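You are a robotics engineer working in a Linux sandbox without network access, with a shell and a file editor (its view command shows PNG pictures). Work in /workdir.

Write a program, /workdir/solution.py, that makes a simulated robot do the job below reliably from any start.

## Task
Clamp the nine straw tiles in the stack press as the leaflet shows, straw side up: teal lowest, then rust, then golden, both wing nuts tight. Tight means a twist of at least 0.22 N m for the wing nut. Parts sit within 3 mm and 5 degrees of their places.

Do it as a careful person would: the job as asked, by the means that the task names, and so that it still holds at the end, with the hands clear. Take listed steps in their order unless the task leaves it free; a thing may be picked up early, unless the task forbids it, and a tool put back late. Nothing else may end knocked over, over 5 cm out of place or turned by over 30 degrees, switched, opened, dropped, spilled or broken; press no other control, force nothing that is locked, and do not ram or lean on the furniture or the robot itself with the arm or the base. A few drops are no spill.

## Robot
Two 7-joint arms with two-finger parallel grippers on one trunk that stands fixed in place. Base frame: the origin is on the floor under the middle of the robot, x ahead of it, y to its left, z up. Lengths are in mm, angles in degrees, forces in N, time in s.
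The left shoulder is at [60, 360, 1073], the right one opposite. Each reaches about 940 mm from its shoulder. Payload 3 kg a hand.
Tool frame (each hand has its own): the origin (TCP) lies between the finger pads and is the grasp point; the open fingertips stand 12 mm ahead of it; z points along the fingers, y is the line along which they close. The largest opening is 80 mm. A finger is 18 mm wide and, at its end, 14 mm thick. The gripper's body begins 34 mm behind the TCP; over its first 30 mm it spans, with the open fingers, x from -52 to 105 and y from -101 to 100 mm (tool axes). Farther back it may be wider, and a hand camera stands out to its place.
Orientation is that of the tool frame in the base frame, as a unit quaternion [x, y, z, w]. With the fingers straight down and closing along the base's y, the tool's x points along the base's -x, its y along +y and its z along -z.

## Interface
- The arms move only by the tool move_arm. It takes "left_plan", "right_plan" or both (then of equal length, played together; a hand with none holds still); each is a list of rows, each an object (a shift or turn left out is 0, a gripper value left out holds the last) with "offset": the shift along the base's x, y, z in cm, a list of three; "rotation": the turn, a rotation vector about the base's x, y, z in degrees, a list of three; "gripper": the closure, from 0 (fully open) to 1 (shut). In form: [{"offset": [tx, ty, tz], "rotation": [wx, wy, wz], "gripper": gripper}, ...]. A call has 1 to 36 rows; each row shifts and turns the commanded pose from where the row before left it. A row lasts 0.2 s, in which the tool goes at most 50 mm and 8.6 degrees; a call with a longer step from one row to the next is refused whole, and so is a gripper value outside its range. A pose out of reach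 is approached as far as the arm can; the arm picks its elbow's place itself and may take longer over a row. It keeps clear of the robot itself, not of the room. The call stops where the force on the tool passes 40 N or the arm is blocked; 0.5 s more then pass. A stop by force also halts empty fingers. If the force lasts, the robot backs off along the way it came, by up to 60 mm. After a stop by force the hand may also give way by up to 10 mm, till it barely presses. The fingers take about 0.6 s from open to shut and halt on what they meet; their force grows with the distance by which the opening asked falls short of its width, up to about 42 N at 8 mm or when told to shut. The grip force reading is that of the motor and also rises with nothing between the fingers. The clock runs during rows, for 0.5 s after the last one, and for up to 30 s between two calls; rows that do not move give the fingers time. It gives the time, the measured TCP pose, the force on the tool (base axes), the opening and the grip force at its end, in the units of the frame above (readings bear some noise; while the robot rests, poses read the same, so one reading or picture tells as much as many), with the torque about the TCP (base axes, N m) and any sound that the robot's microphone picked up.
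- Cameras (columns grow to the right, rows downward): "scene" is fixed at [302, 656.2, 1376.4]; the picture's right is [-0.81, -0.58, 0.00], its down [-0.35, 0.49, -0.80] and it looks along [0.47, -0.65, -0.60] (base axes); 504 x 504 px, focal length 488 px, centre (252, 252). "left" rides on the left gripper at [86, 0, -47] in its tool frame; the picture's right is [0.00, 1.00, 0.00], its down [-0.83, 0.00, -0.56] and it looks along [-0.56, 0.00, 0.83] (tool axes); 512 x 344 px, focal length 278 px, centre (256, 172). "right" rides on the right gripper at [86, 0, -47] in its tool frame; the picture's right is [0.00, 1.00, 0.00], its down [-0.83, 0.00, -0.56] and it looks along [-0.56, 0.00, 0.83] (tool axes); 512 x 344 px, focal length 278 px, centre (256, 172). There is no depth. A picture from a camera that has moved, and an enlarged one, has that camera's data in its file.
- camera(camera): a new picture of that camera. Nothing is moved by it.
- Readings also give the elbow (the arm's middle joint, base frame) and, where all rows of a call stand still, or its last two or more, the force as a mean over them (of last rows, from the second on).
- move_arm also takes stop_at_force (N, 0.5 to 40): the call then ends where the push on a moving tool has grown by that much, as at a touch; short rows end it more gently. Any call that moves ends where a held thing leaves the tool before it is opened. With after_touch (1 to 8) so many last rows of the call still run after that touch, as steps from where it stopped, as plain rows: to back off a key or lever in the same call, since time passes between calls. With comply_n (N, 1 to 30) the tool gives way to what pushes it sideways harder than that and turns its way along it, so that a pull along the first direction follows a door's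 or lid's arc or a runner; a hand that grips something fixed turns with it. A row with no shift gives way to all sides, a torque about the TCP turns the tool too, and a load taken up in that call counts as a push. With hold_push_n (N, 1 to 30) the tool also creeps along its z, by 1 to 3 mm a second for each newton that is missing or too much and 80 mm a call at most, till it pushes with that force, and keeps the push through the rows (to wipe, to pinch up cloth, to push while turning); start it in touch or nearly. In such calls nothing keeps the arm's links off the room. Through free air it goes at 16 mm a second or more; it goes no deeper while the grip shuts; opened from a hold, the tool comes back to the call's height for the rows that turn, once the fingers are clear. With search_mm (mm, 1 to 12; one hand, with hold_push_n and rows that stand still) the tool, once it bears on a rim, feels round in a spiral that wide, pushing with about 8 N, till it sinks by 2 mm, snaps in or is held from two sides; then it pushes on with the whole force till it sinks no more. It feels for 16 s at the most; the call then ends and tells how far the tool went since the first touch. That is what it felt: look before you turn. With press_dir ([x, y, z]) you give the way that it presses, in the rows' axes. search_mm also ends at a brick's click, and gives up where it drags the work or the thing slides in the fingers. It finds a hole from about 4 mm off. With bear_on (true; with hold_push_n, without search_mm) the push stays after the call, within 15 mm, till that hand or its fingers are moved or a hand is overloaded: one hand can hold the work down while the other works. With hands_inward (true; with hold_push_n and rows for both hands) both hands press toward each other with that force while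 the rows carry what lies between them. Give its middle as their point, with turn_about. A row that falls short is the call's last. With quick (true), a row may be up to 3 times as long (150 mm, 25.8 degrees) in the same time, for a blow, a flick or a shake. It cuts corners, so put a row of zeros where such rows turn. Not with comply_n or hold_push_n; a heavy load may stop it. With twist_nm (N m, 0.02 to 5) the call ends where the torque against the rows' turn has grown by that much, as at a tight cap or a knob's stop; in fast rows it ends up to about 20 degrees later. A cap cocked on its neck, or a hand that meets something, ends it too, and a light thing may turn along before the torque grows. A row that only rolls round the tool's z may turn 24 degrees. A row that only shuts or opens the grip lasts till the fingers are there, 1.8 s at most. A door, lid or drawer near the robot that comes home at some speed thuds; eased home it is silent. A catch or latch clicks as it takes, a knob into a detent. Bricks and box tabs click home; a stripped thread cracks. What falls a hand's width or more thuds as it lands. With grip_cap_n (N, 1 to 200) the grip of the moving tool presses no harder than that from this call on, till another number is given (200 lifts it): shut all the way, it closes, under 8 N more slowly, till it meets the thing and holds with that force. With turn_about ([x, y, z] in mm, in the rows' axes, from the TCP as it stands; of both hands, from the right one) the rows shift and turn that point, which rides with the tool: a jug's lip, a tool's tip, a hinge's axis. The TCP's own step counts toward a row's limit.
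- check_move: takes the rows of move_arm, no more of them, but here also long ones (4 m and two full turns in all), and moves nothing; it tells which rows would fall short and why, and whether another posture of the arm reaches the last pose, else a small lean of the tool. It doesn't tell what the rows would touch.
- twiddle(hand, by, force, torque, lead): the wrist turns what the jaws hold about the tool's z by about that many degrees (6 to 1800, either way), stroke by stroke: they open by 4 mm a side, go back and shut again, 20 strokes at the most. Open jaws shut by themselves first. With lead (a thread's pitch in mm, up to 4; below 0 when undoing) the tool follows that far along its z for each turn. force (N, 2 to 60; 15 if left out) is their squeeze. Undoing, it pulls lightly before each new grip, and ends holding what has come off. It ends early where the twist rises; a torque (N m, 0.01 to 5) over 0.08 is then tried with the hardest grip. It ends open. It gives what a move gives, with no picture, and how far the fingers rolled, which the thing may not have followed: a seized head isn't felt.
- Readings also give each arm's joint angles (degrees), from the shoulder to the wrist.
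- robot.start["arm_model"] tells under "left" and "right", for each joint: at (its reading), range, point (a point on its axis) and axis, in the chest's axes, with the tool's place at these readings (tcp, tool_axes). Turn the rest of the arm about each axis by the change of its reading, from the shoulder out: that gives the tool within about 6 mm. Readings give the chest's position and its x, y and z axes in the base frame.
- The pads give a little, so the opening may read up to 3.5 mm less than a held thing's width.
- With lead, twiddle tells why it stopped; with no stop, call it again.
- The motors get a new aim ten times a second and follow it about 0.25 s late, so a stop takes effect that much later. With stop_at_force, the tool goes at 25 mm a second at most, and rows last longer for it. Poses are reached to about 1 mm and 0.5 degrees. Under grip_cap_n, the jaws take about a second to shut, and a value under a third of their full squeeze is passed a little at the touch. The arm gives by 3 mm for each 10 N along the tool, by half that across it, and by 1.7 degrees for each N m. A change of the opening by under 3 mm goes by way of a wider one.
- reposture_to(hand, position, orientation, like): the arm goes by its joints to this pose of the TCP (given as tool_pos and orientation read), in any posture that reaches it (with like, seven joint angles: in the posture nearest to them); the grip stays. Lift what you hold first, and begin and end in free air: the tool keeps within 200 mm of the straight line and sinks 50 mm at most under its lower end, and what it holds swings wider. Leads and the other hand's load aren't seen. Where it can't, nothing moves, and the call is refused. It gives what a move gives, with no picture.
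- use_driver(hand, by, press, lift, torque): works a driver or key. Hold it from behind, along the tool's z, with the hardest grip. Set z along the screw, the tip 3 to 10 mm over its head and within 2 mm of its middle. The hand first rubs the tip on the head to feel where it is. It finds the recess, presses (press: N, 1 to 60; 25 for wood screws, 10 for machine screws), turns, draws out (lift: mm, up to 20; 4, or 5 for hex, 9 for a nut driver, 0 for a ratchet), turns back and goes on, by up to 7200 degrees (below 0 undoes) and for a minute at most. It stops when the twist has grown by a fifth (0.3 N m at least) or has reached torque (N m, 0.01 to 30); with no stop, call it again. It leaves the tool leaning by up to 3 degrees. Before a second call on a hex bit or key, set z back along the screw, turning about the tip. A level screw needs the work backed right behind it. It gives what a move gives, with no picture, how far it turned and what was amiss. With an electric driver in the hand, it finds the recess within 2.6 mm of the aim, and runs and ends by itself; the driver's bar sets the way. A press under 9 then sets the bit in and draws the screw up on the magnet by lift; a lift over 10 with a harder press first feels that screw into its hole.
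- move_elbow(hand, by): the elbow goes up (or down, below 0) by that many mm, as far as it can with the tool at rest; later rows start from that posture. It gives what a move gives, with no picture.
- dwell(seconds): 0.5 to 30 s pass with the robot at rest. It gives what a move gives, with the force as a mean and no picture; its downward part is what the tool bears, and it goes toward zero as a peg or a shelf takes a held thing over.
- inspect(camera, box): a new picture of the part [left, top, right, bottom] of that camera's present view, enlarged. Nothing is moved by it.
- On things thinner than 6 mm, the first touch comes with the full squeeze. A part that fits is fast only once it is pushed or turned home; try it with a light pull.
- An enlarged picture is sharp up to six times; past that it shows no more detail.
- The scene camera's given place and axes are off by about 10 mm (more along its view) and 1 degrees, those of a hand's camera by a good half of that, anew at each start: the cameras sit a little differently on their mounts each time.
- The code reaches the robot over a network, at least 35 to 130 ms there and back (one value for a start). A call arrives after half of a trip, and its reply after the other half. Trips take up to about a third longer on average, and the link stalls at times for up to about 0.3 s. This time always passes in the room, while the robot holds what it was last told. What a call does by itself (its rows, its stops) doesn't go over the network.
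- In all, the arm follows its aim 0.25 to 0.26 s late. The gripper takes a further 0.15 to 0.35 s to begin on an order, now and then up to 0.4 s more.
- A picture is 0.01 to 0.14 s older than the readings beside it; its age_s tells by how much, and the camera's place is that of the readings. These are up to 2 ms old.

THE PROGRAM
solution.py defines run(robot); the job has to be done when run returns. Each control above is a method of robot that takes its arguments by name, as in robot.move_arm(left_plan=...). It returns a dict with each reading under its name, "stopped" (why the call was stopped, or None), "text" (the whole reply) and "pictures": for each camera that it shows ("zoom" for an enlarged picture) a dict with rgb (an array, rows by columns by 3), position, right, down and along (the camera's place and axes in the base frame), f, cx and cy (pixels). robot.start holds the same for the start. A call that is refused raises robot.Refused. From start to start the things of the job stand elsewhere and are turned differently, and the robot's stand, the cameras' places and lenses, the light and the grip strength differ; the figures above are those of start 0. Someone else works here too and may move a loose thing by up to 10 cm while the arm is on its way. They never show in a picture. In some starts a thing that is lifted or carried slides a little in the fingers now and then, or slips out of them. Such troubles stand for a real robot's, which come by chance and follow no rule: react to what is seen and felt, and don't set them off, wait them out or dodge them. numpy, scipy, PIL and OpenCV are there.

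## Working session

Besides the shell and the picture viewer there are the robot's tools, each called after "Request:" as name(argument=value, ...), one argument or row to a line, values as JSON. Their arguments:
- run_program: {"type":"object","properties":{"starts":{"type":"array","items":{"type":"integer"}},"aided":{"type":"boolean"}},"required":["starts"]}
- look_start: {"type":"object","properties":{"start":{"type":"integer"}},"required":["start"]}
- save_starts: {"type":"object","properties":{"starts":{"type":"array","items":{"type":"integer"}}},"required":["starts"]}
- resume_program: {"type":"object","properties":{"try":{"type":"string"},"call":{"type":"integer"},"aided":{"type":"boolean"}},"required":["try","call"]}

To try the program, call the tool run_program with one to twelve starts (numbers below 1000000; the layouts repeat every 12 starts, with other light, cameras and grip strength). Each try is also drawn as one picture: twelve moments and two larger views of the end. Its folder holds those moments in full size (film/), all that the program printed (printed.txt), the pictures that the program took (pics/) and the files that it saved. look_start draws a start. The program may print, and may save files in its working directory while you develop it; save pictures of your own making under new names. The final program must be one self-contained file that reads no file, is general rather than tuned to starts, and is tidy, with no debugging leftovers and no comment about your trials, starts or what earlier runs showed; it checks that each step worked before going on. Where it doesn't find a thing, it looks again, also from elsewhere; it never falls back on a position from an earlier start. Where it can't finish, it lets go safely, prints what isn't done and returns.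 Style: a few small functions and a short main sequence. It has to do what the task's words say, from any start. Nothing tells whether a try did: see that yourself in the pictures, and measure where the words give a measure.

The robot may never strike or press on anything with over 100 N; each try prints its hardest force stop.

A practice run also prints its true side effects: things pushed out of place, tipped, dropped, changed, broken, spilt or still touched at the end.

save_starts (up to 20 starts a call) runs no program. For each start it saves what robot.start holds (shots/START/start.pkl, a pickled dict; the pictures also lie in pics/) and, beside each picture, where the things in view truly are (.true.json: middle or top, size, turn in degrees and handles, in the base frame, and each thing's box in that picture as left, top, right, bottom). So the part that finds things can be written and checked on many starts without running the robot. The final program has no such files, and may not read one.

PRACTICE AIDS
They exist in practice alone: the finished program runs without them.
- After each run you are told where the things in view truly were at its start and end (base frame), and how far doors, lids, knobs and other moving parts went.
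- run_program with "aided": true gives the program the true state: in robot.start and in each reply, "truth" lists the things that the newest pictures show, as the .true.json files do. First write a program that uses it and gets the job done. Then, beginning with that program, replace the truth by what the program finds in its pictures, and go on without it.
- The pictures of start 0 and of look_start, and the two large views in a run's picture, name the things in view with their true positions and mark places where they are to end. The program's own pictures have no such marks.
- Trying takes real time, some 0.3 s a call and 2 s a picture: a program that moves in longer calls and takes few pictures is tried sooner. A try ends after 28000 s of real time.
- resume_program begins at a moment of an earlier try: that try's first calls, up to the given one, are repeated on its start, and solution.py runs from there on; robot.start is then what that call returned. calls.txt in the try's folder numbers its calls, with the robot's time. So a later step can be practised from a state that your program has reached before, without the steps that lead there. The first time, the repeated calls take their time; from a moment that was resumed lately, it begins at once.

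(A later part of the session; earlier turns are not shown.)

Request:
run_program(
  starts=[44,45,46,47,48,49,50,51,52,53,54,67],
)

```text
start 44: the program ran to its end; ended at 1966 s after 1026 calls; force stops 0; side effects: none; picture: runs/026_start44/film.png
truly, at the start (base frame, mm): iron press base middle [776.0, -37.0, 795.0], turned -101.0 degrees; teal straw tile middle [738.0, -313.0, 745.0], turned -90.0 degrees; teal straw tile middle [610.0, -206.0, 745.0], turned -92.0 degrees; teal straw tile middle [927.0, -352.0, 745.0], turned -47.0 degrees; beaded caul middle [615.0, 319.0, 747.0], turned -82.0 degrees; rust straw tile middle [587.0, -401.0, 745.0], turned -93.0 degrees; rust straw tile middle [752.0, -220.0, 745.0], turned -93.0 degrees; rust straw tile middle [909.0, -232.0, 745.0], turned -68.0 degrees; beaded caul middle [722.0, 335.0, 747.0], turned -95.0 degrees; golden straw tile middle [831.0, -228.0, 745.0], turned -76.0 degrees; golden straw tile middle [621.0, -326.0, 745.0], turned -76.0 degrees; golden straw tile middle [795.0, -427.0, 745.0], turned -56.0 degrees; dark pressure bar middle [843.0, 263.0, 749.0], turned -90.0 degrees; thick washer middle [690.0, 144.0, 744.0], turned -64.0 degrees; thick washer middle [650.0, -63.0, 744.0], turned -106.0 degrees; wing nut middle [620.0, 24.0, 751.0], turned -106.0 degrees
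truly, at the end (base frame, mm): iron press base middle [775.0, -37.0, 795.0], turned -101.0 degrees; teal straw tile middle [787.0, 23.0, 767.0], turned -101.0 degrees; teal straw tile middle [776.0, -36.0, 767.0], turned -101.0 degrees; teal straw tile middle [763.0, -95.0, 767.0], turned -101.0 degrees; beaded caul middle [775.0, -36.0, 779.0], turned -101.0 degrees; rust straw tile middle [774.0, -36.0, 788.0], turned -101.0 degrees; rust straw tile middle [786.0, 23.0, 789.0], turned -101.0 degrees; rust straw tile middle [763.0, -94.0, 788.0], turned 169.0 degrees; beaded caul middle [775.0, -37.0, 801.0], turned -101.0 degrees; golden straw tile middle [763.0, -97.0, 810.0], turned -101.0 degrees; golden straw tile middle [787.0, 22.0, 810.0], turned 79.0 degrees; dark pressure bar middle [776.0, -37.0, 824.0], turned -101.0 degrees; thick washer middle [797.0, 71.0, 837.0], turned -77.0 degrees; wing nut middle [797.0, 71.0, 852.0], turned -141.0 degrees; crank wheel middle [670.0, 560.0, 760.0], turned -90.0 degrees
 712.0 TROUBLE the right hand did not get where it should (stopped in row 10 (right hand): the held thing left the tool; the commanded pose is now the measured one)
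 754.2 TROUBLE the golden tile has slipped
The nine tiles are in the press, and both wing nuts are tight.

start 45: the program ran to its end; ended at 1712 s after 565 calls; force stops 0; side effects: stack teal2 on the floor; picture: runs/026_start45/film.png
truly, at the start (base frame, mm): iron press base middle [776.0, -17.0, 795.0], turned -97.0 degrees; teal straw tile middle [763.0, -311.0, 745.0], turned -93.0 degrees; teal straw tile middle [611.0, -185.0, 745.0], turned -70.0 degrees; teal straw tile middle [909.0, -321.0, 745.0], turned -63.0 degrees; beaded caul middle [674.0, 269.0, 747.0], turned -91.0 degrees; rust straw tile middle [617.0, -406.0, 745.0], turned -125.0 degrees; rust straw tile middle [732.0, -214.0, 745.0], turned -115.0 degrees; rust straw tile middle [834.0, -320.0, 745.0], turned -90.0 degrees; beaded caul middle [752.0, 320.0, 747.0], turned -90.0 degrees; golden straw tile middle [891.0, -185.0, 745.0], turned -118.0 degrees; golden straw tile middle [677.0, -311.0, 745.0], turned -90.0 degrees; golden straw tile middle [798.0, -427.0, 745.0], turned -58.0 degrees; dark pressure bar middle [855.0, 325.0, 749.0], turned -102.0 degrees; thick washer middle [601.0, 43.0, 744.0], turned -58.0 degrees; thick washer middle [657.0, 81.0, 744.0], turned -116.0 degrees; wing nut middle [649.0, -28.0, 751.0], turned -110.0 degrees
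truly, at the end (base frame, mm): iron press base middle [776.0, -17.0, 795.0], turned -97.0 degrees; teal straw tile middle [777.0, -17.0, 767.0], turned -97.0 degrees; teal straw tile middle [698.0, -508.0, 5.0], turned 68.0 degrees; teal straw tile middle [783.0, 43.0, 767.0], turned -7.0 degrees; beaded caul middle [674.0, 269.0, 747.0], turned -91.0 degrees; rust straw tile middle [617.0, -406.0, 745.0], turned -125.0 degrees; rust straw tile middle [732.0, -214.0, 745.0], turned -115.0 degrees; rust straw tile middle [834.0, -320.0, 745.0], turned -90.0 degrees; beaded caul middle [752.0, 320.0, 747.0], turned -90.0 degrees; golden straw tile middle [891.0, -185.0, 745.0], turned -118.0 degrees; golden straw tile middle [677.0, -311.0, 745.0], turned -90.0 degrees; golden straw tile middle [798.0, -427.0, 745.0], turned -58.0 degrees; dark pressure bar middle [855.0, 325.0, 749.0], turned -102.0 degrees; thick washer middle [601.0, 43.0, 744.0], turned -58.0 degrees; thick washer middle [657.0, 81.0, 744.0], turned -116.0 degrees; wing nut middle [649.0, -28.0, 751.0], turned -110.0 degrees
 126.3 TROUBLE the teal tile is not where it was
 227.4 TROUBLE the left hand did not get where it should (stopped in row 8 (left hand): the held thing left the tool; the commanded pose is now the measured one)
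 405.1 TROUBLE the right hand did not get where it should (stopped in row 13 (right hand): the held thing left the tool; the commanded pose is now the measured one)
 782.4 TROUBLE no teal tile was found
 864.5 TROUBLE no teal tile was found
 946.9 TROUBLE no teal tile was found
Not done: no teal tile was found. The press is not clamped. Parts not on it: 2 x caul, 1 x pressure bar, 1 x teal tile, 3 x rust tile, 3 x golden tile, 2 x wing nut, 2 x washer.

start 46: the program ran to its end; ended at 1928 s after 1001 calls; force stops 0; side effects: none; picture: runs/026_start46/film.png
truly, at the start (base frame, mm): iron press base middle [769.0, 14.0, 795.0], turned -87.0 degrees; teal straw tile middle [767.0, -310.0, 745.0], turned -92.0 degrees; teal straw tile middle [665.0, -166.0, 745.0], turned -93.0 degrees; teal straw tile middle [908.0, -370.0, 745.0], turned -122.0 degrees; beaded caul middle [601.0, 268.0, 747.0], turned -94.0 degrees; rust straw tile middle [633.0, -388.0, 745.0], turned -100.0 degrees; rust straw tile middle [737.0, -173.0, 745.0], turned -86.0 degrees; rust straw tile middle [833.0, -302.0, 745.0], turned -87.0 degrees; beaded caul middle [719.0, 312.0, 747.0], turned -98.0 degrees; golden straw tile middle [851.0, -196.0, 745.0], turned -91.0 degrees; golden straw tile middle [595.0, -223.0, 745.0], turned -97.0 degrees; golden straw tile middle [722.0, -384.0, 745.0], turned -64.0 degrees; dark pressure bar middle [835.0, 318.0, 749.0], turned -91.0 degrees; thick washer middle [662.0, 95.0, 744.0], turned -117.0 degrees; thick washer middle [632.0, 33.0, 744.0], turned -93.0 degrees; wing nut middle [654.0, -51.0, 751.0], turned -89.0 degrees
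truly, at the end (base frame, mm): iron press base middle [769.0, 15.0, 795.0], turned -87.0 degrees; teal straw tile middle [766.0, 75.0, 767.0], turned 3.0 degrees; teal straw tile middle [769.0, 15.0, 767.0], turned -87.0 degrees; teal straw tile middle [771.0, -45.0, 767.0], turned -177.0 degrees; beaded caul middle [769.0, 15.0, 779.0], turned -87.0 degrees; rust straw tile middle [771.0, -44.0, 788.0], turned -87.0 degrees; rust straw tile middle [768.0, 15.0, 788.0], turned -178.0 degrees; rust straw tile middle [766.0, 74.0, 789.0], turned 2.0 degrees; beaded caul middle [769.0, 15.0, 800.0], turned -87.0 degrees; golden straw tile middle [771.0, -45.0, 810.0], turned 2.0 degrees; golden straw tile middle [768.0, 15.0, 810.0], turned -88.0 degrees; golden straw tile middle [766.0, 74.0, 810.0], turned 93.0 degrees; dark pressure bar middle [770.0, 15.0, 824.0], turned -87.0 degrees; thick washer middle [775.0, -95.0, 837.0], turned -52.0 degrees; thick washer middle [764.0, 124.0, 837.0], turned -125.0 degrees; wing nut middle [775.0, -95.0, 852.0], turned 15.0 degrees
The nine tiles are in the press, and both wing nuts are tight.

start 47: the program ran to its end; ended at 1927 s after 984 calls; force stops 0; side effects: none; picture: runs/026_start47/film.png
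truly, at the start (base frame, mm): iron press base middle [769.0, 4.0, 795.0], turned -82.0 degrees; teal straw tile middle [761.0, -324.0, 745.0], turned -89.0 degrees; teal straw tile middle [665.0, -232.0, 745.0], turned -115.0 degrees; teal straw tile middle [910.0, -281.0, 745.0], turned -83.0 degrees; beaded caul middle [609.0, 313.0, 747.0], turned -88.0 degrees; rust straw tile middle [644.0, -420.0, 745.0], turned -76.0 degrees; rust straw tile middle [750.0, -239.0, 745.0], turned -63.0 degrees; rust straw tile middle [923.0, -199.0, 745.0], turned -54.0 degrees; beaded caul middle [740.0, 327.0, 747.0], turned -83.0 degrees; golden straw tile middle [834.0, -228.0, 745.0], turned -105.0 degrees; golden straw tile middle [624.0, -335.0, 745.0], turned -85.0 degrees; golden straw tile middle [838.0, -427.0, 745.0], turned -69.0 degrees; dark pressure bar middle [831.0, 345.0, 749.0], turned -88.0 degrees; thick washer middle [670.0, 122.0, 744.0], turned -71.0 degrees; thick washer middle [631.0, -52.0, 744.0], turned -98.0 degrees; wing nut middle [621.0, 2.0, 751.0], turned -91.0 degrees
truly, at the end (base frame, mm): iron press base middle [769.0, 5.0, 795.0], turned -82.0 degrees; teal straw tile middle [777.0, -55.0, 767.0], turned 8.0 degrees; teal straw tile middle [760.0, 64.0, 767.0], turned 8.0 degrees; teal straw tile middle [768.0, 5.0, 767.0], turned -82.0 degrees; beaded caul middle [770.0, 5.0, 801.0], turned -82.0 degrees; rust straw tile middle [769.0, 5.0, 788.0], turned 98.0 degrees; rust straw tile middle [777.0, -53.0, 788.0], turned 8.0 degrees; beaded caul middle [769.0, 5.0, 779.0], turned -82.0 degrees; golden straw tile middle [770.0, 6.0, 810.0], turned -82.0 degrees; golden straw tile middle [779.0, -53.0, 810.0], turned 8.0 degrees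; dark pressure bar middle [770.0, 5.0, 824.0], turned -82.0 degrees; thick washer middle [785.0, -104.0, 837.0], turned -2.0 degrees; thick washer middle [754.0, 114.0, 837.0], turned -30.0 degrees; wing nut middle [753.0, 113.0, 852.0], turned -114.0 degrees; wing nut middle [785.0, -104.0, 852.0], turned 83.0 degrees; crank wheel middle [670.0, 560.0, 760.0], turned -90.0 degrees
 121.9 TROUBLE the teal tile is not where it was
The nine tiles are in the press, and both wing nuts are tight.

start 48: the program ran to its end; ended at 1906 s after 996 calls; force stops 0; side effects: none; picture: runs/026_start48/film.png
truly, at the start (base frame, mm): iron press base middle [776.0, -7.0, 795.0], turned -92.0 degrees; teal straw tile middle [756.0, -310.0, 745.0], turned -94.0 degrees; teal straw tile middle [618.0, -102.0, 745.0], turned -59.0 degrees; teal straw tile middle [880.0, -401.0, 745.0], turned -113.0 degrees; beaded caul middle [589.0, 235.0, 747.0], turned -92.0 degrees; rust straw tile middle [663.0, -387.0, 745.0], turned -67.0 degrees; rust straw tile middle [662.0, -229.0, 745.0], turned -114.0 degrees; rust straw tile middle [875.0, -321.0, 745.0], turned -51.0 degrees; beaded caul middle [731.0, 317.0, 747.0], turned -97.0 degrees; golden straw tile middle [846.0, -239.0, 745.0], turned -94.0 degrees; golden straw tile middle [748.0, -222.0, 745.0], turned -117.0 degrees; golden straw tile middle [749.0, -404.0, 745.0], turned -103.0 degrees; dark pressure bar middle [833.0, 302.0, 749.0], turned -91.0 degrees; thick washer middle [609.0, 70.0, 744.0], turned -81.0 degrees; thick washer middle [655.0, 54.0, 744.0], turned -91.0 degrees; wing nut middle [627.0, 3.0, 751.0], turned -104.0 degrees
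truly, at the end (base frame, mm): iron press base middle [777.0, -7.0, 795.0], turned -92.0 degrees; teal straw tile middle [780.0, 53.0, 767.0], turned -2.0 degrees; teal straw tile middle [777.0, -7.0, 767.0], turned -2.0 degrees; teal straw tile middle [775.0, -66.0, 767.0], turned 178.0 degrees; beaded caul middle [777.0, -7.0, 779.0], turned -92.0 degrees; rust straw tile middle [776.0, -66.0, 788.0], turned -2.0 degrees; rust straw tile middle [778.0, -6.0, 788.0], turned 178.0 degrees; rust straw tile middle [780.0, 52.0, 789.0], turned 88.0 degrees; beaded caul middle [777.0, -8.0, 800.0], turned -92.0 degrees; golden straw tile middle [775.0, -68.0, 810.0], turned -2.0 degrees; golden straw tile middle [778.0, -8.0, 810.0], turned -92.0 degrees; dark pressure bar middle [777.0, -7.0, 824.0], turned -92.0 degrees; thick washer middle [782.0, 103.0, 837.0], turned -83.0 degrees; wing nut middle [781.0, 103.0, 852.0], turned -167.0 degrees; crank wheel middle [670.0, 560.0, 760.0], turned -90.0 degrees
 399.4 TROUBLE the rust tile is not where it was
The nine tiles are in the press, and both wing nuts are tight.

start 49: the program ran to its end; ended at 1789 s after 881 calls; force stops 0; side effects: none; picture: runs/026_start49/film.png
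truly, at the start (base frame, mm): iron press base middle [773.0, -3.0, 795.0], turned -83.0 degrees; teal straw tile middle [761.0, -302.0, 745.0], turned -77.0 degrees; teal straw tile middle [618.0, -214.0, 745.0], turned -95.0 degrees; teal straw tile middle [900.0, -414.0, 745.0], turned -87.0 degrees; beaded caul middle [651.0, 263.0, 747.0], turned -86.0 degrees; rust straw tile middle [654.0, -428.0, 745.0], turned -87.0 degrees; rust straw tile middle [712.0, -196.0, 745.0], turned -94.0 degrees; rust straw tile middle [835.0, -324.0, 745.0], turned -87.0 degrees; beaded caul middle [747.0, 291.0, 747.0], turned -83.0 degrees; golden straw tile middle [791.0, -204.0, 745.0], turned -78.0 degrees; golden straw tile middle [634.0, -317.0, 745.0], turned -112.0 degrees; golden straw tile middle [755.0, -401.0, 745.0], turned -93.0 degrees; dark pressure bar middle [895.0, 284.0, 749.0], turned -76.0 degrees; thick washer middle [593.0, 58.0, 744.0], turned -97.0 degrees; thick washer middle [676.0, -45.0, 744.0], turned -84.0 degrees; wing nut middle [629.0, -16.0, 751.0], turned -79.0 degrees
truly, at the end (base frame, mm): iron press base middle [773.0, -3.0, 795.0], turned -83.0 degrees; teal straw tile middle [766.0, 58.0, 767.0], turned 7.0 degrees; teal straw tile middle [773.0, -2.0, 767.0], turned 7.0 degrees; teal straw tile middle [780.0, -61.0, 767.0], turned -173.0 degrees; beaded caul middle [773.0, -2.0, 801.0], turned -83.0 degrees; rust straw tile middle [779.0, -61.0, 788.0], turned -83.0 degrees; rust straw tile middle [773.0, -1.0, 788.0], turned -173.0 degrees; rust straw tile middle [766.0, 57.0, 789.0], turned 7.0 degrees; beaded caul middle [773.0, -2.0, 779.0], turned -83.0 degrees; golden straw tile middle [773.0, -1.0, 810.0], turned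 -83.0 degrees; dark pressure bar middle [774.0, -2.0, 824.0], turned -83.0 degrees; thick washer middle [760.0, 107.0, 837.0], turned -62.0 degrees; thick washer middle [787.0, -111.0, 837.0], turned -17.0 degrees; wing nut middle [760.0, 107.0, 852.0], turned -166.0 degrees; wing nut middle [786.0, -112.0, 852.0], turned 79.0 degrees; crank wheel middle [670.0, 560.0, 760.0], turned -90.0 degrees
1081.9 TROUBLE the wing nut is not where it was
The nine tiles are in the press, and both wing nuts are tight.

start 50: the program ran to its end; ended at 1853 s after 936 calls; force stops 0; side effects: none; picture: runs/026_start50/film.png
truly, at the start (base frame, mm): iron press base middle [770.0, -12.0, 795.0], turned -98.0 degrees; teal straw tile middle [747.0, -290.0, 745.0], turned -95.0 degrees; teal straw tile middle [649.0, -173.0, 745.0], turned -117.0 degrees; teal straw tile middle [929.0, -351.0, 745.0], turned -104.0 degrees; beaded caul middle [619.0, 319.0, 747.0], turned -92.0 degrees; rust straw tile middle [594.0, -359.0, 745.0], turned -104.0 degrees; rust straw tile middle [741.0, -203.0, 745.0], turned -85.0 degrees; rust straw tile middle [823.0, -316.0, 745.0], turned -121.0 degrees; beaded caul middle [727.0, 310.0, 747.0], turned -100.0 degrees; golden straw tile middle [856.0, -211.0, 745.0], turned -98.0 degrees; golden straw tile middle [608.0, -267.0, 745.0], turned -125.0 degrees; golden straw tile middle [859.0, -424.0, 745.0], turned -96.0 degrees; dark pressure bar middle [837.0, 332.0, 749.0], turned -96.0 degrees; thick washer middle [642.0, 142.0, 744.0], turned -123.0 degrees; thick washer middle [677.0, 83.0, 744.0], turned -100.0 degrees; wing nut middle [631.0, -11.0, 751.0], turned -108.0 degrees
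truly, at the end (base frame, mm): iron press base middle [769.0, -11.0, 795.0], turned -97.0 degrees; teal straw tile middle [768.0, -11.0, 767.0], turned -8.0 degrees; teal straw tile middle [776.0, 49.0, 767.0], turned -97.0 degrees; teal straw tile middle [760.0, -71.0, 767.0], turned 172.0 degrees; beaded caul middle [769.0, -11.0, 801.0], turned 82.0 degrees; rust straw tile middle [759.0, -71.0, 788.0], turned -98.0 degrees; rust straw tile middle [775.0, 49.0, 789.0], turned -98.0 degrees; rust straw tile middle [768.0, -10.0, 788.0], turned -98.0 degrees; beaded caul middle [768.0, -11.0, 779.0], turned -98.0 degrees; golden straw tile middle [762.0, -70.0, 810.0], turned -8.0 degrees; golden straw tile middle [770.0, -12.0, 810.0], turned -98.0 degrees; golden straw tile middle [778.0, 49.0, 810.0], turned -7.0 degrees; dark pressure bar middle [769.0, -11.0, 824.0], turned 82.0 degrees; thick washer middle [784.0, 98.0, 837.0], turned -136.0 degrees; thick washer middle [754.0, -119.0, 837.0], turned -60.0 degrees; wing nut middle [754.0, -120.0, 852.0], turned 94.0 degrees
 362.9 TROUBLE the caul has slipped
The nine tiles are in the press, and both wing nuts are tight.

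start 51: the program ran to its end; ended at 1951 s after 930 calls; force stops 0; side effects: none; picture: runs/026_start51/film.png
truly, at the start (base frame, mm): iron press base middle [778.0, -39.0, 795.0], turned -100.0 degrees; teal straw tile middle [736.0, -310.0, 745.0], turned -87.0 degrees; teal straw tile middle [625.0, -233.0, 745.0], turned -78.0 degrees; teal straw tile middle [885.0, -395.0, 745.0], turned -102.0 degrees; beaded caul middle [625.0, 301.0, 747.0], turned -74.0 degrees; rust straw tile middle [593.0, -388.0, 745.0], turned -74.0 degrees; rust straw tile middle [737.0, -231.0, 745.0], turned -115.0 degrees; rust straw tile middle [883.0, -298.0, 745.0], turned -64.0 degrees; beaded caul middle [736.0, 273.0, 747.0], turned -91.0 degrees; golden straw tile middle [834.0, -225.0, 745.0], turned -96.0 degrees; golden straw tile middle [664.0, -314.0, 745.0], turned -88.0 degrees; golden straw tile middle [741.0, -434.0, 745.0], turned -70.0 degrees; dark pressure bar middle [866.0, 321.0, 749.0], turned -96.0 degrees; thick washer middle [615.0, 115.0, 744.0], turned -91.0 degrees; thick washer middle [629.0, 67.0, 744.0], turned -89.0 degrees; wing nut middle [665.0, -23.0, 751.0], turned -75.0 degrees
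truly, at the end (base frame, mm): iron press base middle [778.0, -39.0, 795.0], turned -100.0 degrees; teal straw tile middle [767.0, -99.0, 767.0], turned -10.0 degrees; teal straw tile middle [778.0, -40.0, 767.0], turned -100.0 degrees; teal straw tile middle [789.0, 20.0, 767.0], turned -10.0 degrees; beaded caul middle [778.0, -40.0, 779.0], turned -100.0 degrees; rust straw tile middle [768.0, -100.0, 788.0], turned -10.0 degrees; rust straw tile middle [779.0, -41.0, 788.0], turned -100.0 degrees; rust straw tile middle [789.0, 18.0, 788.0], turned -10.0 degrees; beaded caul middle [777.0, -40.0, 800.0], turned -100.0 degrees; golden straw tile middle [787.0, 20.0, 810.0], turned -100.0 degrees; golden straw tile middle [777.0, -39.0, 810.0], turned -100.0 degrees; golden straw tile middle [766.0, -99.0, 810.0], turned -100.0 degrees; dark pressure bar middle [778.0, -39.0, 824.0], turned 80.0 degrees; thick washer middle [797.0, 69.0, 837.0], turned -92.0 degrees; wing nut middle [758.0, -148.0, 852.0], turned 6.0 degrees; wing nut middle [797.0, 69.0, 852.0], turned -154.0 degrees
The nine tiles are in the press, and both wing nuts are tight.

start 52: the program ran to its end; ended at 1960 s after 1010 calls; force stops 0; side effects: none; picture: runs/026_start52/film.png
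truly, at the start (base frame, mm): iron press base middle [794.0, -28.0, 795.0], turned -73.0 degrees; teal straw tile middle [738.0, -324.0, 745.0], turned -86.0 degrees; teal straw tile middle [614.0, -174.0, 745.0], turned -111.0 degrees; teal straw tile middle [832.0, -387.0, 745.0], turned -99.0 degrees; beaded caul middle [639.0, 323.0, 747.0], turned -83.0 degrees; rust straw tile middle [589.0, -288.0, 745.0], turned -83.0 degrees; rust straw tile middle [757.0, -224.0, 745.0], turned -75.0 degrees; rust straw tile middle [817.0, -314.0, 745.0], turned -67.0 degrees; beaded caul middle [783.0, 298.0, 747.0], turned -116.0 degrees; golden straw tile middle [869.0, -217.0, 745.0], turned -107.0 degrees; golden straw tile middle [681.0, -256.0, 745.0], turned -98.0 degrees; golden straw tile middle [762.0, -413.0, 745.0], turned -92.0 degrees; dark pressure bar middle [939.0, 297.0, 749.0], turned -76.0 degrees; thick washer middle [659.0, 89.0, 744.0], turned -80.0 degrees; thick washer middle [619.0, 0.0, 744.0], turned -124.0 degrees; wing nut middle [679.0, -40.0, 751.0], turned -81.0 degrees
truly, at the end (base frame, mm): iron press base middle [793.0, -28.0, 795.0], turned -74.0 degrees; teal straw tile middle [776.0, 30.0, 767.0], turned 16.0 degrees; teal straw tile middle [793.0, -28.0, 767.0], turned -74.0 degrees; beaded caul middle [793.0, -28.0, 779.0], turned -74.0 degrees; rust straw tile middle [776.0, 30.0, 789.0], turned 16.0 degrees; rust straw tile middle [793.0, -28.0, 788.0], turned -74.0 degrees; beaded caul middle [794.0, -29.0, 800.0], turned -74.0 degrees; dark pressure bar middle [794.0, -29.0, 824.0], turned -74.0 degrees; thick washer middle [824.0, -134.0, 837.0], turned -67.0 degrees; thick washer middle [763.0, 78.0, 837.0], turned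 -98.0 degrees; wing nut middle [824.0, -134.0, 852.0], turned -5.0 degrees; wing nut middle [763.0, 77.0, 852.0], turned -147.0 degrees; crank wheel middle [670.0, 560.0, 760.0], turned -90.0 degrees
The nine tiles are in the press, and both wing nuts are tight.

start 53: the program ran to its end; ended at 2037 s after 1045 calls; force stops 0; side effects: none; picture: runs/026_start53/film.png
truly, at the start (base frame, mm): iron press base middle [781.0, -14.0, 795.0], turned -98.0 degrees; teal straw tile middle [767.0, -322.0, 745.0], turned -85.0 degrees; teal straw tile middle [597.0, -134.0, 745.0], turned -89.0 degrees; teal straw tile middle [941.0, -378.0, 745.0], turned -100.0 degrees; beaded caul middle [658.0, 316.0, 747.0], turned -82.0 degrees; rust straw tile middle [679.0, -401.0, 745.0], turned -66.0 degrees; rust straw tile middle [734.0, -214.0, 745.0], turned -92.0 degrees; rust straw tile middle [841.0, -352.0, 745.0], turned -98.0 degrees; beaded caul middle [755.0, 270.0, 747.0], turned -93.0 degrees; golden straw tile middle [809.0, -202.0, 745.0], turned -100.0 degrees; golden straw tile middle [646.0, -310.0, 745.0], turned -107.0 degrees; golden straw tile middle [759.0, -437.0, 745.0], turned -86.0 degrees; dark pressure bar middle [839.0, 290.0, 749.0], turned -91.0 degrees; thick washer middle [643.0, 126.0, 744.0], turned -57.0 degrees; thick washer middle [627.0, 68.0, 744.0], turned -118.0 degrees; wing nut middle [676.0, -14.0, 751.0], turned -97.0 degrees
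truly, at the end (base frame, mm): iron press base middle [781.0, -14.0, 795.0], turned -98.0 degrees; teal straw tile middle [789.0, 45.0, 767.0], turned -9.0 degrees; teal straw tile middle [780.0, -14.0, 767.0], turned 172.0 degrees; teal straw tile middle [772.0, -73.0, 767.0], turned 172.0 degrees; beaded caul middle [780.0, -13.0, 779.0], turned -98.0 degrees; rust straw tile middle [779.0, -14.0, 788.0], turned 82.0 degrees; rust straw tile middle [771.0, -72.0, 788.0], turned -98.0 degrees; rust straw tile middle [789.0, 46.0, 788.0], turned -8.0 degrees; beaded caul middle [780.0, -15.0, 800.0], turned 82.0 degrees; dark pressure bar middle [782.0, -15.0, 824.0], turned -98.0 degrees; thick washer middle [797.0, 94.0, 837.0], turned -63.0 degrees; thick washer middle [765.0, -123.0, 837.0], turned -152.0 degrees; wing nut middle [765.0, -123.0, 852.0], turned -59.0 degrees; wing nut middle [797.0, 94.0, 852.0], turned -118.0 degrees; crank wheel middle [670.0, 560.0, 760.0], turned -90.0 degrees
 251.4 TROUBLE the teal tile has slipped out
The nine tiles are in the press, and both wing nuts are tight.

start 54: the program ran to its end; ended at 1900 s after 1003 calls; force stops 0; side effects: none; picture: runs/026_start54/film.png
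truly, at the start (base frame, mm): iron press base middle [773.0, -26.0, 795.0], turned -78.0 degrees; teal straw tile middle [757.0, -309.0, 745.0], turned -105.0 degrees; teal straw tile middle [625.0, -189.0, 745.0], turned -109.0 degrees; teal straw tile middle [840.0, -424.0, 745.0], turned -99.0 degrees; beaded caul middle [652.0, 267.0, 747.0], turned -83.0 degrees; rust straw tile middle [654.0, -389.0, 745.0], turned -87.0 degrees; rust straw tile middle [743.0, -227.0, 745.0], turned -73.0 degrees; rust straw tile middle [870.0, -322.0, 745.0], turned -100.0 degrees; beaded caul middle [762.0, 279.0, 747.0], turned -85.0 degrees; golden straw tile middle [828.0, -227.0, 745.0], turned -74.0 degrees; golden straw tile middle [652.0, -303.0, 745.0], turned -105.0 degrees; golden straw tile middle [753.0, -431.0, 745.0], turned -57.0 degrees; dark pressure bar middle [879.0, 322.0, 749.0], turned -88.0 degrees; thick washer middle [668.0, 107.0, 744.0], turned -88.0 degrees; thick washer middle [670.0, 19.0, 744.0], turned -71.0 degrees; wing nut middle [622.0, -2.0, 751.0], turned -70.0 degrees
truly, at the end (base frame, mm): iron press base middle [773.0, -26.0, 795.0], turned -78.0 degrees; teal straw tile middle [760.0, 34.0, 767.0], turned -79.0 degrees; teal straw tile middle [773.0, -25.0, 767.0], turned 102.0 degrees; teal straw tile middle [785.0, -84.0, 767.0], turned -168.0 degrees; beaded caul middle [773.0, -26.0, 779.0], turned -78.0 degrees; rust straw tile middle [773.0, -25.0, 788.0], turned -168.0 degrees; rust straw tile middle [760.0, 33.0, 789.0], turned 12.0 degrees; rust straw tile middle [784.0, -85.0, 788.0], turned -168.0 degrees; beaded caul middle [774.0, -25.0, 801.0], turned -78.0 degrees; golden straw tile middle [774.0, -26.0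, 810.0], turned -78.0 degrees; golden straw tile middle [762.0, 34.0, 810.0], turned 102.0 degrees; dark pressure bar middle [774.0, -26.0, 824.0], turned -78.0 degrees; thick washer middle [751.0, 82.0, 837.0], turned -100.0 degrees; thick washer middle [796.0, -133.0, 837.0], turned -40.0 degrees; wing nut middle [795.0, -133.0, 852.0], turned -21.0 degrees; wing nut middle [750.0, 82.0, 852.0], turned -118.0 degrees
 561.2 TROUBLE the golden tile is not where it was
 656.5 TROUBLE the right hand did not get where it should (stopped in row 20 (right hand): the held thing left the tool; the commanded pose is now the measured one)
The nine tiles are in the press, and both wing nuts are tight.

start 67: the program ran to its end; ended at 2008 s after 1001 calls; force stops 0; side effects: none; picture: runs/026_start67/film.png
truly, at the start (base frame, mm): iron press base middle [754.0, -15.0, 795.0], turned -95.0 degrees; teal straw tile middle [752.0, -296.0, 745.0], turned -98.0 degrees; teal straw tile middle [673.0, -217.0, 745.0], turned -82.0 degrees; teal straw tile middle [925.0, -363.0, 745.0], turned -113.0 degrees; beaded caul middle [651.0, 301.0, 747.0], turned -84.0 degrees; rust straw tile middle [666.0, -392.0, 745.0], turned -69.0 degrees; rust straw tile middle [746.0, -204.0, 745.0], turned -79.0 degrees; rust straw tile middle [829.0, -348.0, 745.0], turned -108.0 degrees; beaded caul middle [744.0, 343.0, 747.0], turned -92.0 degrees; golden straw tile middle [826.0, -251.0, 745.0], turned -87.0 degrees; golden straw tile middle [593.0, -218.0, 745.0], turned -94.0 degrees; golden straw tile middle [737.0, -390.0, 745.0], turned -89.0 degrees; dark pressure bar middle [909.0, 298.0, 749.0], turned -75.0 degrees; thick washer middle [604.0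, 67.0, 744.0], turned -100.0 degrees; thick washer middle [652.0, 26.0, 744.0], turned -84.0 degrees; wing nut middle [638.0, -40.0, 751.0], turned -99.0 degrees
truly, at the end (base frame, mm): iron press base middle [754.0, -16.0, 795.0], turned -95.0 degrees; teal straw tile middle [760.0, 45.0, 767.0], turned -95.0 degrees; teal straw tile middle [755.0, -15.0, 767.0], turned -5.0 degrees; teal straw tile middle [749.0, -75.0, 767.0], turned 175.0 degrees; beaded caul middle [755.0, -16.0, 779.0], turned -95.0 degrees; rust straw tile middle [756.0, -16.0, 788.0], turned -5.0 degrees; rust straw tile middle [749.0, -77.0, 788.0], turned -95.0 degrees; rust straw tile middle [761.0, 44.0, 789.0], turned -95.0 degrees; beaded caul middle [755.0, -16.0, 801.0], turned -95.0 degrees; golden straw tile middle [751.0, -77.0, 810.0], turned -5.0 degrees; golden straw tile middle [755.0, -17.0, 810.0], turned -95.0 degrees; golden straw tile middle [760.0, 43.0, 810.0], turned -5.0 degrees; dark pressure bar middle [755.0, -16.0, 824.0], turned -95.0 degrees; thick washer middle [765.0, 94.0, 837.0], turned -103.0 degrees; thick washer middle [746.0, -126.0, 837.0], turned -12.0 degrees; wing nut middle [745.0, -125.0, 852.0], turned -25.0 degrees
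 400.0 TROUBLE the rust tile has slipped
 407.1 TROUBLE the right hand was stopped (stopped in row 7 (right hand): the held thing left the tool; the commanded pose is now the measured one)
The nine tiles are in the press, and both wing nuts are tight.
```

```bash
cd /workdir; cat tmp/show.sh; grep -nE "STEP|carry|relay|TROUBLE|SOUND|drag|put right|FALLEN" runs/026_start45/dev.txt | cut -c1-200 | head -30; awk '$1>385 && $1<440' runs/026_start45/dev.txt | cut -c1-260
```

```text
#!/bin/bash
# show.sh run from to [grep -v pattern] [width]
sed 's/ q \[[^]]*\] el \[[^]]*\]//; s/{[^}]*}//; s/ M \[[^]]*\]//; s/stopped in row //; s/(\(left\|right\) hand): //; s/  */ /g' /workdir/runs/$1/dev.txt | awk -v a=$2 -v b=$3 '$1>=a && $1<=b' | grep -v "${4:-survey\|park\|find_fallen}" | cut -c1-${5:-140}
25: 103.2 STEP 22 0
32: 126.3 TROUBLE the teal tile is not where it was
51: 197.4 STEP 22 0
56: 216.3 carry teal tile left 17 [ 607.2 -261.9  758.4  -72.2   25.    -0. ] [756.7 -14.2 780.2  -7.2  25.   -0. ]
62: 227.4 SOUND -0.0006], [0.0002, 0.0006, 1.0]] heard: thud, thud stopped in row 8 (left hand): the held thing left
64: 227.4 TROUBLE the left hand did not get where it should (stopped in row 8 (left hand): the held thing left the tool; the commanded pose is now the measured one)
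86: 303.1 STEP 22 0
103: 368.1 FALLEN? teal tile 9
108: 390.6 carry teal tile right 18 [ 744.1 -309.9  758.    -2.6   25.     0. ] [756.7 -13.8 780.2  -7.2  25.   -0. ]
116: 405.1 SOUND -0.0013], [0.0001, 0.0013, 1.0]] heard: thud stopped in row 13 (right hand): the held thing left the
118: 405.1 TROUBLE the right hand did not get where it should (stopped in row 13 (right hand): the held thing left the tool; the commanded pose is now the measured one)
134: 462.3 STEP 22 0
149: 519.2 FALLEN? teal tile 13
155: 547.8 carry teal tile right 22 [ 760.7 -259.5  757.9  168.5  -35.     0. ] [764.6 -15.2 780.5 172.7 -35.   -0. ]
194: 594.1 STEP 22 60
209: 654.2 FALLEN? teal tile 24
215: 680.5 carry teal tile right 15 [ 905.2 -322.9  758.1   27.    25.     0. ] [783.5  37.8 780.2  82.7  25.   -0. ]
248: 720.5 STEP 22 -60
265: 782.4 FALLEN? teal tile 35
266: 782.4 TROUBLE no teal tile was found
271: 808.0 STEP 22 -60
287: 864.5 FALLEN? teal tile 36
288: 864.5 TROUBLE no teal tile was found
293: 887.4 STEP 22 -60
310: 946.9 FALLEN? teal tile 37
311: 946.9 TROUBLE no teal tile was found
316: 971.8 STEP 22 -60
330:1033.2 FALLEN? teal tile 38
331:1033.2 TROUBLE no teal tile was found
336:1057.3 STEP 22 -60
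 386.8 r approach.set_width 4  [ 680.1 -150.2 1080.    -0.2   -0.    -0. ] w 57.7 F [-0.1  0.2  0.1] M [-0.02, -0.02, -0.01] q [ 34  19 -18  92   6  69  14] el [ 220 -283 1345] 
 390.6 r approach.go 16  [ 744.  -308.5  803.7   -2.8   24.7   -0.2] w 57.7 F [-0.  -0.3 -0.3] M [0.01, 0.02, 0.01] q [ 16  41  -9 111  18   3  -4] el [ 321 -300 1252] 
 390.6   fit 10 approach.refit change [0.6, 0.4, 0.17, -0.01, -0.01, 0.43] share 0.80 at [ 764.2 -310.8  739.8   -0.    -0.    -2.6]
 390.6   fit 11 approach.refit change [0.64, 0.4, 0.15, -0.01, -0.01, 0.45] share 0.79 at [ 764.2 -310.8  739.8   -0.    -0.    -2.6]
 390.6 carry teal tile right 18 [ 744.1 -309.9  758.    -2.6   25.     0. ] [756.7 -13.8 780.2  -7.2  25.   -0. ]
 392.3 r take.settle 4  [ 746.1 -310.7  772.7   -2.6   25.2    0.4] w 57.7 F [-0.1 -0.1 -0.2] M [0.0, -0.01, 0.02] q [ 14  46  -8 108  18   0  -5] el [ 338 -299 1231] 
 393.5 r take.settle 3  [ 744.  -310.   771.7   -2.6   25.2    0.4] w 57.7 F [-0.1 -0.1  0.1] M [-0.02, 0.01, 0.0] q [ 14  46  -8 109  18   0  -5] el [ 338 -299 1231] 
 395.9 r take.move 9 {'stop_at_force': 5} [ 741.8 -309.6  756.3   -2.7   25.1   -0.1] w 57.7 F [0.  0.4 0.1] M [-0.01, -0.04, -0.02] q [ 13  48  -6 108  18  -1  -5] el [ 344 -301 1224] 
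 397.1 r take.settle 3  [ 744.1 -309.1  758.6   -2.7   25.2   -0.1] w 57.7 F [ 0.2 -0.1 -0.1] M [-0.01, -0.02, -0.02] q [ 13  47  -6 108  18   0  -5] el [ 344 -301 1224] 
 398.2 r take.settle 3  [ 744.1 -310.1  757.4   -2.7   25.1   -0.1] w 57.7 F [ 0.1 -0.1  0. ] M [0.0, -0.01, 0.0] q [ 13  48  -6 108  18   0  -5] el [ 345 -304 1222] 
 400.0 r take.set_width 4  [ 744.2 -310.1  757.5   -2.7   25.1   -0.1] w 47.1 F [-0.1 -0.2 -0.1] M [-0.02, 0.0, 0.05] q [ 13  48  -6 108  18   0  -5] el [ 345 -304 1222] 
 401.8 r take.rise 6  [ 744.  -311.3  802.    -2.7   25.1   -0.1] w 47.1 F [-0.1  0.1 -0.1] M [-0.01, 0.02, 0.01] q [ 15  41  -8 111  17   2  -4] el [ 326 -301 1253] 
 405.1 SOUND -0.0013], [0.0001, 0.0013, 1.0]] heard: thud stopped in row 13 (right hand): the held thing left the
 405.1 r aim.go 17  [ 751.6 -134.5  911.3   -5.    24.7   -0.5] w 0.0 F [0.4 2.5 0.2] M [-0.18, 0.0, -0.07] q [ 42  36 -25 103  10  21  20] el [ 265 -218 1280] stopped in row 13 (right hand): the held thing left the tool; the commanded pose is now the measured
 405.1 TROUBLE the right hand did not get where it should (stopped in row 13 (right hand): the held thing left the tool; the commanded pose is now the measured one)
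 406.8 r recover.set_width 4  [ 752.8 -138.2  911.3   -5.4   24.7   -0.4] w 40.1 F [ 0.1 -0.3 -0.3] M [0.01, 0.01, -0.01] q [ 42  36 -26 103  10  21  20] el [ 268 -219 1280] 
 408.6 r recover.rise 6  [ 751.2 -138.6  956.7   -5.4   24.7   -0.4] w 40.1 F [-0.3 -0.1 -0.1] M [-0.01, 0.01, -0.06] q [ 44  32 -28 103   8  25  21] el [ 251 -224 1302] 
 410.4 r survey.set_width 4  [ 751.2 -138.6  956.6   -5.4   24.7   -0.4] w 79.9 F [-0.   0.1  0.1] M [0.02, -0.04, -0.01] q [ 44  32 -28 103   8  25  21] el [ 251 -224 1302] 
 414.6 r survey.go 12  [ 590.9 -138.  1080.3    0.1   -0.1   -0.1] w 79.9 F [-0.7 -0.1  0.1] M [0.03, -0.01, -0.02] q [ 35   4 -13 111   1  64  21] el [ 156 -315 1384] 
 420.0 r calibrate.set_width 4  [ 591.  -137.8 1080.5    0.1   -0.1   -0.1] w 79.9 F [-0.1  0.2  0. ] M [0.04, 0.01, 0.03] q [ 35   4 -13 111   1  64  21] el [ 156 -315 1384] 
 422.4 r calibrate.go 9  [ 640.4  -59.5 1029.5    0.     0.1   -0. ] w 79.9 F [ 0.3  0.3 -0.3] M [0.03, 0.01, -0.01] q [ 36  20 -10  97   4  62  24] el [ 218 -263 1341] 
 425.1 r calibrate.go 10  [652.  -41.2 900.2   0.1  19.9  -0.3] w 79.9 F [0.4 0.2 0.1] M [0.0, -0.01, 0.02] q [ 43  28 -14 113  -7  22  37] el [ 236 -223 1310] 
 426.3 r calibrate.go 3  [649.3 -39.6 900.1   0.1  19.9  -0.3] w 79.9 F [ 0.2 -0.1 -0.3] M [-0.01, -0.01, -0.01] q [ 43  28 -15 113  -7  22  38] el [ 233 -223 1315] 
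 430.5 r calibrate.go 17  [718.3 -29.8 930.1 -70.3 -15.    0.4] w 79.9 F [-0.2 -0.3 -0.1] M [-0.01, -0.03, 0.0] q [ 32  42 -12  77  26  62  80] el [ 302 -230 1251] 
 434.4 r calibrate.go 16  [709.7 -70.9 930.8   0.1  -9.8 -15.1] w 79.9 F [-0.1 -0.1  0.3] M [0.04, -0.07, -0.01] q [21 39 -2 81 21 64 11] el [ 308 -263 1264] 
 438.9 r calibrate.go 19  [740.6 -90.1 909.1  89.8   9.9  -0. ] w 79.9 F [-0.2 -0.  -0.3] M [0.02, -0.01, -0.01] q [ 11  41  10  83   2  52 -72] el [ 318 -292 1258] 
```

View /workdir/runs/026_start45/film.png

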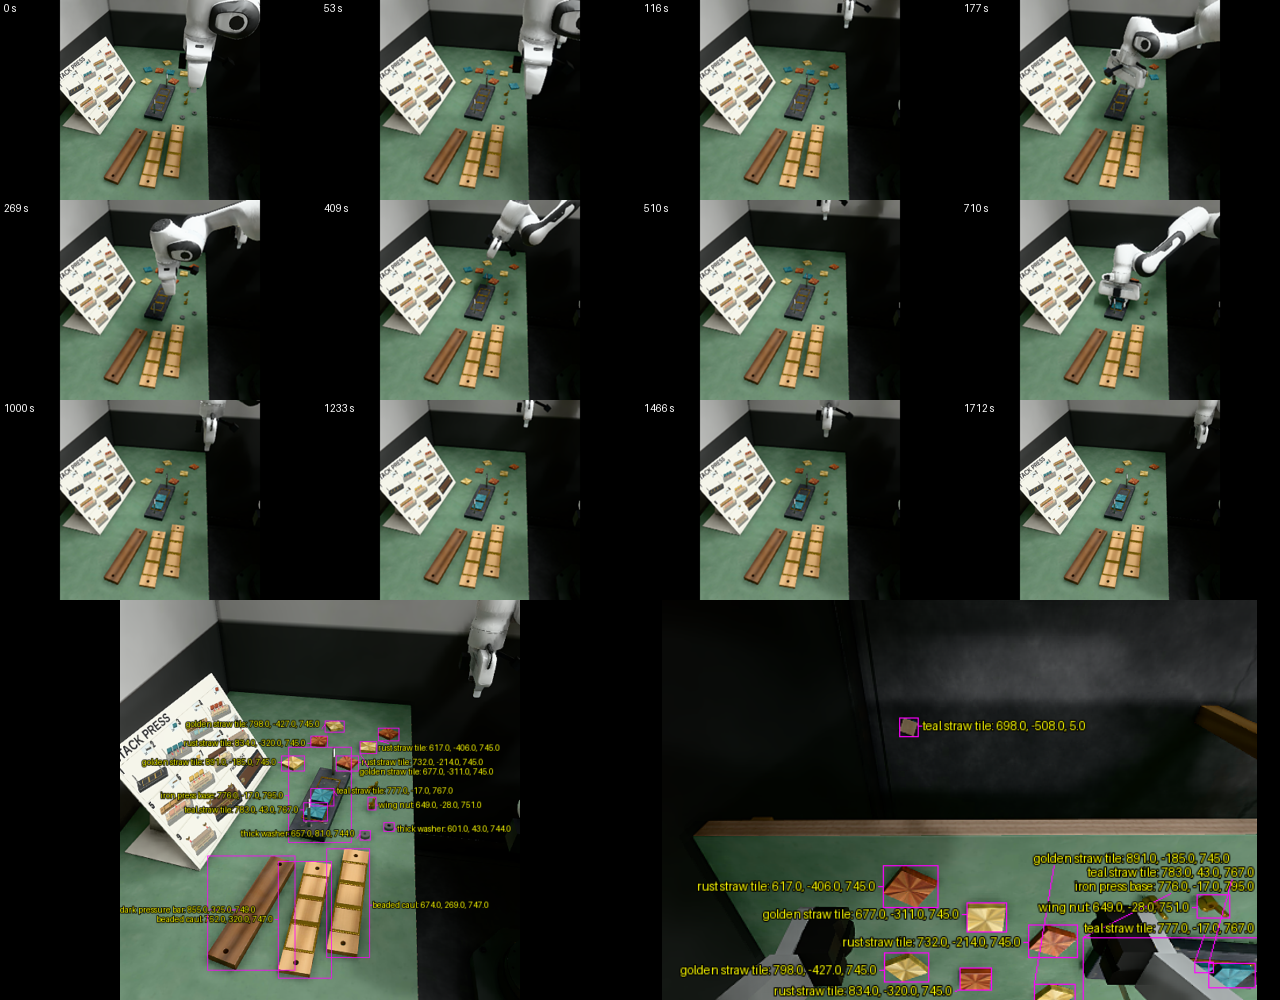

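```bash
cd /workdir; tmp/show.sh 026_start45 214 230 zzz 170; for r in 021 022 023 024 026; do grep -H -B3 "held thing left" runs/${r}_start*/dev.txt 2>/dev/null | grep -v "TROUBLE\|SOUND" | grep "held thing" | sed 's/runs.//; s/.dev.txt//; s/ q \[[^]]*\] el \[[^]]*\]//; s/ F \[[^]]*\]//; s/ M \[[^]]*\]//; s/  */ /g' | cut -c1-140; done
```

```text
 216.3 l approach.go 26 [ 608.3 -263.3 804.3 -72. 25. -0.2] w 58.1 F [ 0.1 -0.8 0. ] 
 216.3 fit 6 approach.refit change [-0.49, 0.7, 0.33, -0.02, -0.01, 0.0] share 0.81 at [ 613.3 -281. 740.3 -0. -0. 17.8]
 216.3 fit 7 approach.refit change [-0.49, 0.74, 0.35, -0.02, -0.01, 0.0] share 0.81 at [ 613.3 -281. 740.3 -0. -0. 17.8]
 216.3 carry teal tile left 17 [ 607.2 -261.9 758.4 -72.2 25. -0. ] [756.7 -14.2 780.2 -7.2 25. -0. ]
 218.0 l take.settle 4 [ 607.6 -260.8 773.5 -72.6 25.4 0. ] w 58.1 F [-0. 0.1 -0.1] 
 219.2 l take.settle 3 [ 607.1 -261.8 771.4 -72.6 25.4 0. ] w 58.1 F [-0. -0.1 0. ] 
 221.6 l take.move 9 [ 607.2 -261.4 757.9 -72.1 24.9 -0.1] w 58.1 F [-0. 0.1 -0.1] 
 223.2 l take.set_width 4 [ 607.2 -261.4 757.9 -72.1 24.9 -0.1] w 46.5 F [-0.1 0.1 -0. ] 
 225.0 l take.rise 6 [ 606.4 -262.9 801.7 -72.1 24.9 -0.1] w 46.5 F [-0.2 0.1 0.1] 
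 227.4 SOUND -0.0006], [0.0002, 0.0006, 1.0]] heard: thud, thud 8 the held thing left
 227.4 l aim.go 16 [ 642.4 -205.2 881.4 -56.6 25.1 0.6] w 0.0 F [0.3 0.5 0.6] 8 the held thing left the tool; the commanded pose is now the measured one
 227.4 TROUBLE the left hand did not get where it should (8 the held thing left the tool; the commanded pose is now the measured one)
 229.2 l recover.set_width 4 [ 640.4 -207.9 881.6 -56.8 25.1 0.6] w 39.9 F [-0.1 -0.3 -0. ] 
021_start100: 192.7 l take.rise 6 [ 809.3 351.7 797.4 -115.9 0. -0.3] w 0.0 stopped in row 6 (left hand): the held thing left the tool; the 
021_start13:1023.7 l aim.go 31 [ 760.8 106.8 889.5 -113.3 0.3 -0.3] w 0.1 stopped in row 4 (left hand): the held thing left the tool; the co
021_start15:1484.5 r aim.go 31 [ 759.7 -146.8 894.2 -30.7 0.2 -0.4] w 0.3 stopped in row 4 (right hand): the held thing left the tool; the c
021_start16: 977.4 l set_down.go 15 [ 761.7 77.7 895.8 -159.4 0.4 0.2] w 0.1 stopped in row 4 (left hand): the held thing left the tool; the
021_start17: 581.2 r take.rise 6 [ 626.2 -217.7 801.9 81.8 -9.8 -0. ] w 0.1 stopped in row 6 (right hand): the held thing left the tool; the
021_start17: 933.2 l aim.go 34 [754.6 201.4 890. 76.7 -0.2 0.1] w 0.2 stopped in row 8 (left hand): the held thing left the tool; the comman
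021_start18: 761.6 l aim.go 20 [838.8 366.3 890.5 -87.6 0.3 -0.3] w 0.0 stopped in row 7 (left hand): the held thing left the tool; the comm
021_start18: 973.2 l aim.go 31 [ 752.3 81.9 894.9 -114.3 0.2 -0.4] w 0.0 stopped in row 4 (left hand): the held thing left the tool; the com
023_start104: 266.1 l aim.go 21 [820. 370.2 927.9 -90.1 10.1 0.1] w 0.0 stopped in row 8 (left hand): the held thing left the tool; the comm
023_start104: 586.4 r set_down.go 18 [767.3 -67.1 879.8 148.6 -55.4 0.6] w 0.0 stopped in row 13 (right hand): the held thing left the tool;
023_start21: 195.6 r aim.go 19 [ 856.5 -179.6 879.7 49.2 25.1 0.1] w 0.0 stopped in row 11 (right hand): the held thing left the tool; the c
023_start21:1003.8 l take.rise 6 [650.7 -98.6 799.5 31.9 -0.2 0.3] w 0.0 stopped in row 6 (left hand): the held thing left the tool; the com
023_start23: 656.5 l aim.go 19 [665.4 372.6 889.2 -77.2 0.4 0.1] w 0.0 stopped in row 7 (left hand): the held thing left the tool; the comma
023_start25: 260.7 r aim.go 20 [ 889.5 -397. 914.6 178.9 -25.4 0.6] w 0.0 stopped in row 7 (right hand): the held thing left the tool; the c
023_start27:1299.7 r aim.go 20 [638.5 -44. 870.4 64. 0.1 0.1] w 0.0 stopped in row 7 (right hand): the held thing left the tool; the command
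024_start110: 660.2 l set_down.go 12 [598.5 61.4 791.9 -8.2 10.1 0.2] w 0.1 stopped in row 12 (left hand): the held thing left the tool; the
024_start110: 876.7 l take.rise 6 [599.8 63.8 800. -75.3 -0. -0. ] w 0.0 stopped in row 6 (left hand): the held thing left the tool; the com
024_start110: 969.4 l set_down.go 18 [ 771.1 21. 886.2 -167.9 -44.4 -0.1] w 0.2 stopped in row 12 (left hand): the held thing left the tool;
024_start24: 251.0 r aim.go 19 [ 883.5 -378.1 899.2 152.6 -14.8 0.5] w 0.0 stopped in row 8 (right hand): the held thing left the tool; the 
024_start24: 334.9 r take.rise 6 [585.3 175.9 798.5 88.7 0.2 -0.3] w 0.0 stopped in row 6 (right hand): the held thing left the tool; the co
026_start44: 712.0 r aim.go 27 [ 793.3 -360.7 900.5 -36.7 15.3 0.1] w 0.1 stopped in row 10 (right hand): the held thing left the tool; the 
026_start45: 227.4 l aim.go 16 [ 642.4 -205.2 881.4 -56.6 25.1 0.6] w 0.0 stopped in row 8 (left hand): the held thing left the tool; the co
026_start45: 405.1 r aim.go 17 [ 751.6 -134.5 911.3 -5. 24.7 -0.5] w 0.0 stopped in row 13 (right hand): the held thing left the tool; the c
026_start53: 251.4 r take.rise 6 [ 923.5 -375.4 802.9 169.4 -34.9 0.1] w 0.1 stopped in row 6 (right hand): the held thing left the tool; th
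026_start54: 656.5 r aim.go 30 [ 757.2 -169. 890.5 33.8 14.9 0.2] w 0.0 stopped in row 20 (right hand): the held thing left the tool; the co
026_start67: 407.1 r set_down.go 7 [ 600.1 -298.9 767.6 85.6 -4.7 -0.1] w 0.0 stopped in row 7 (right hand): the held thing left the tool; t
```

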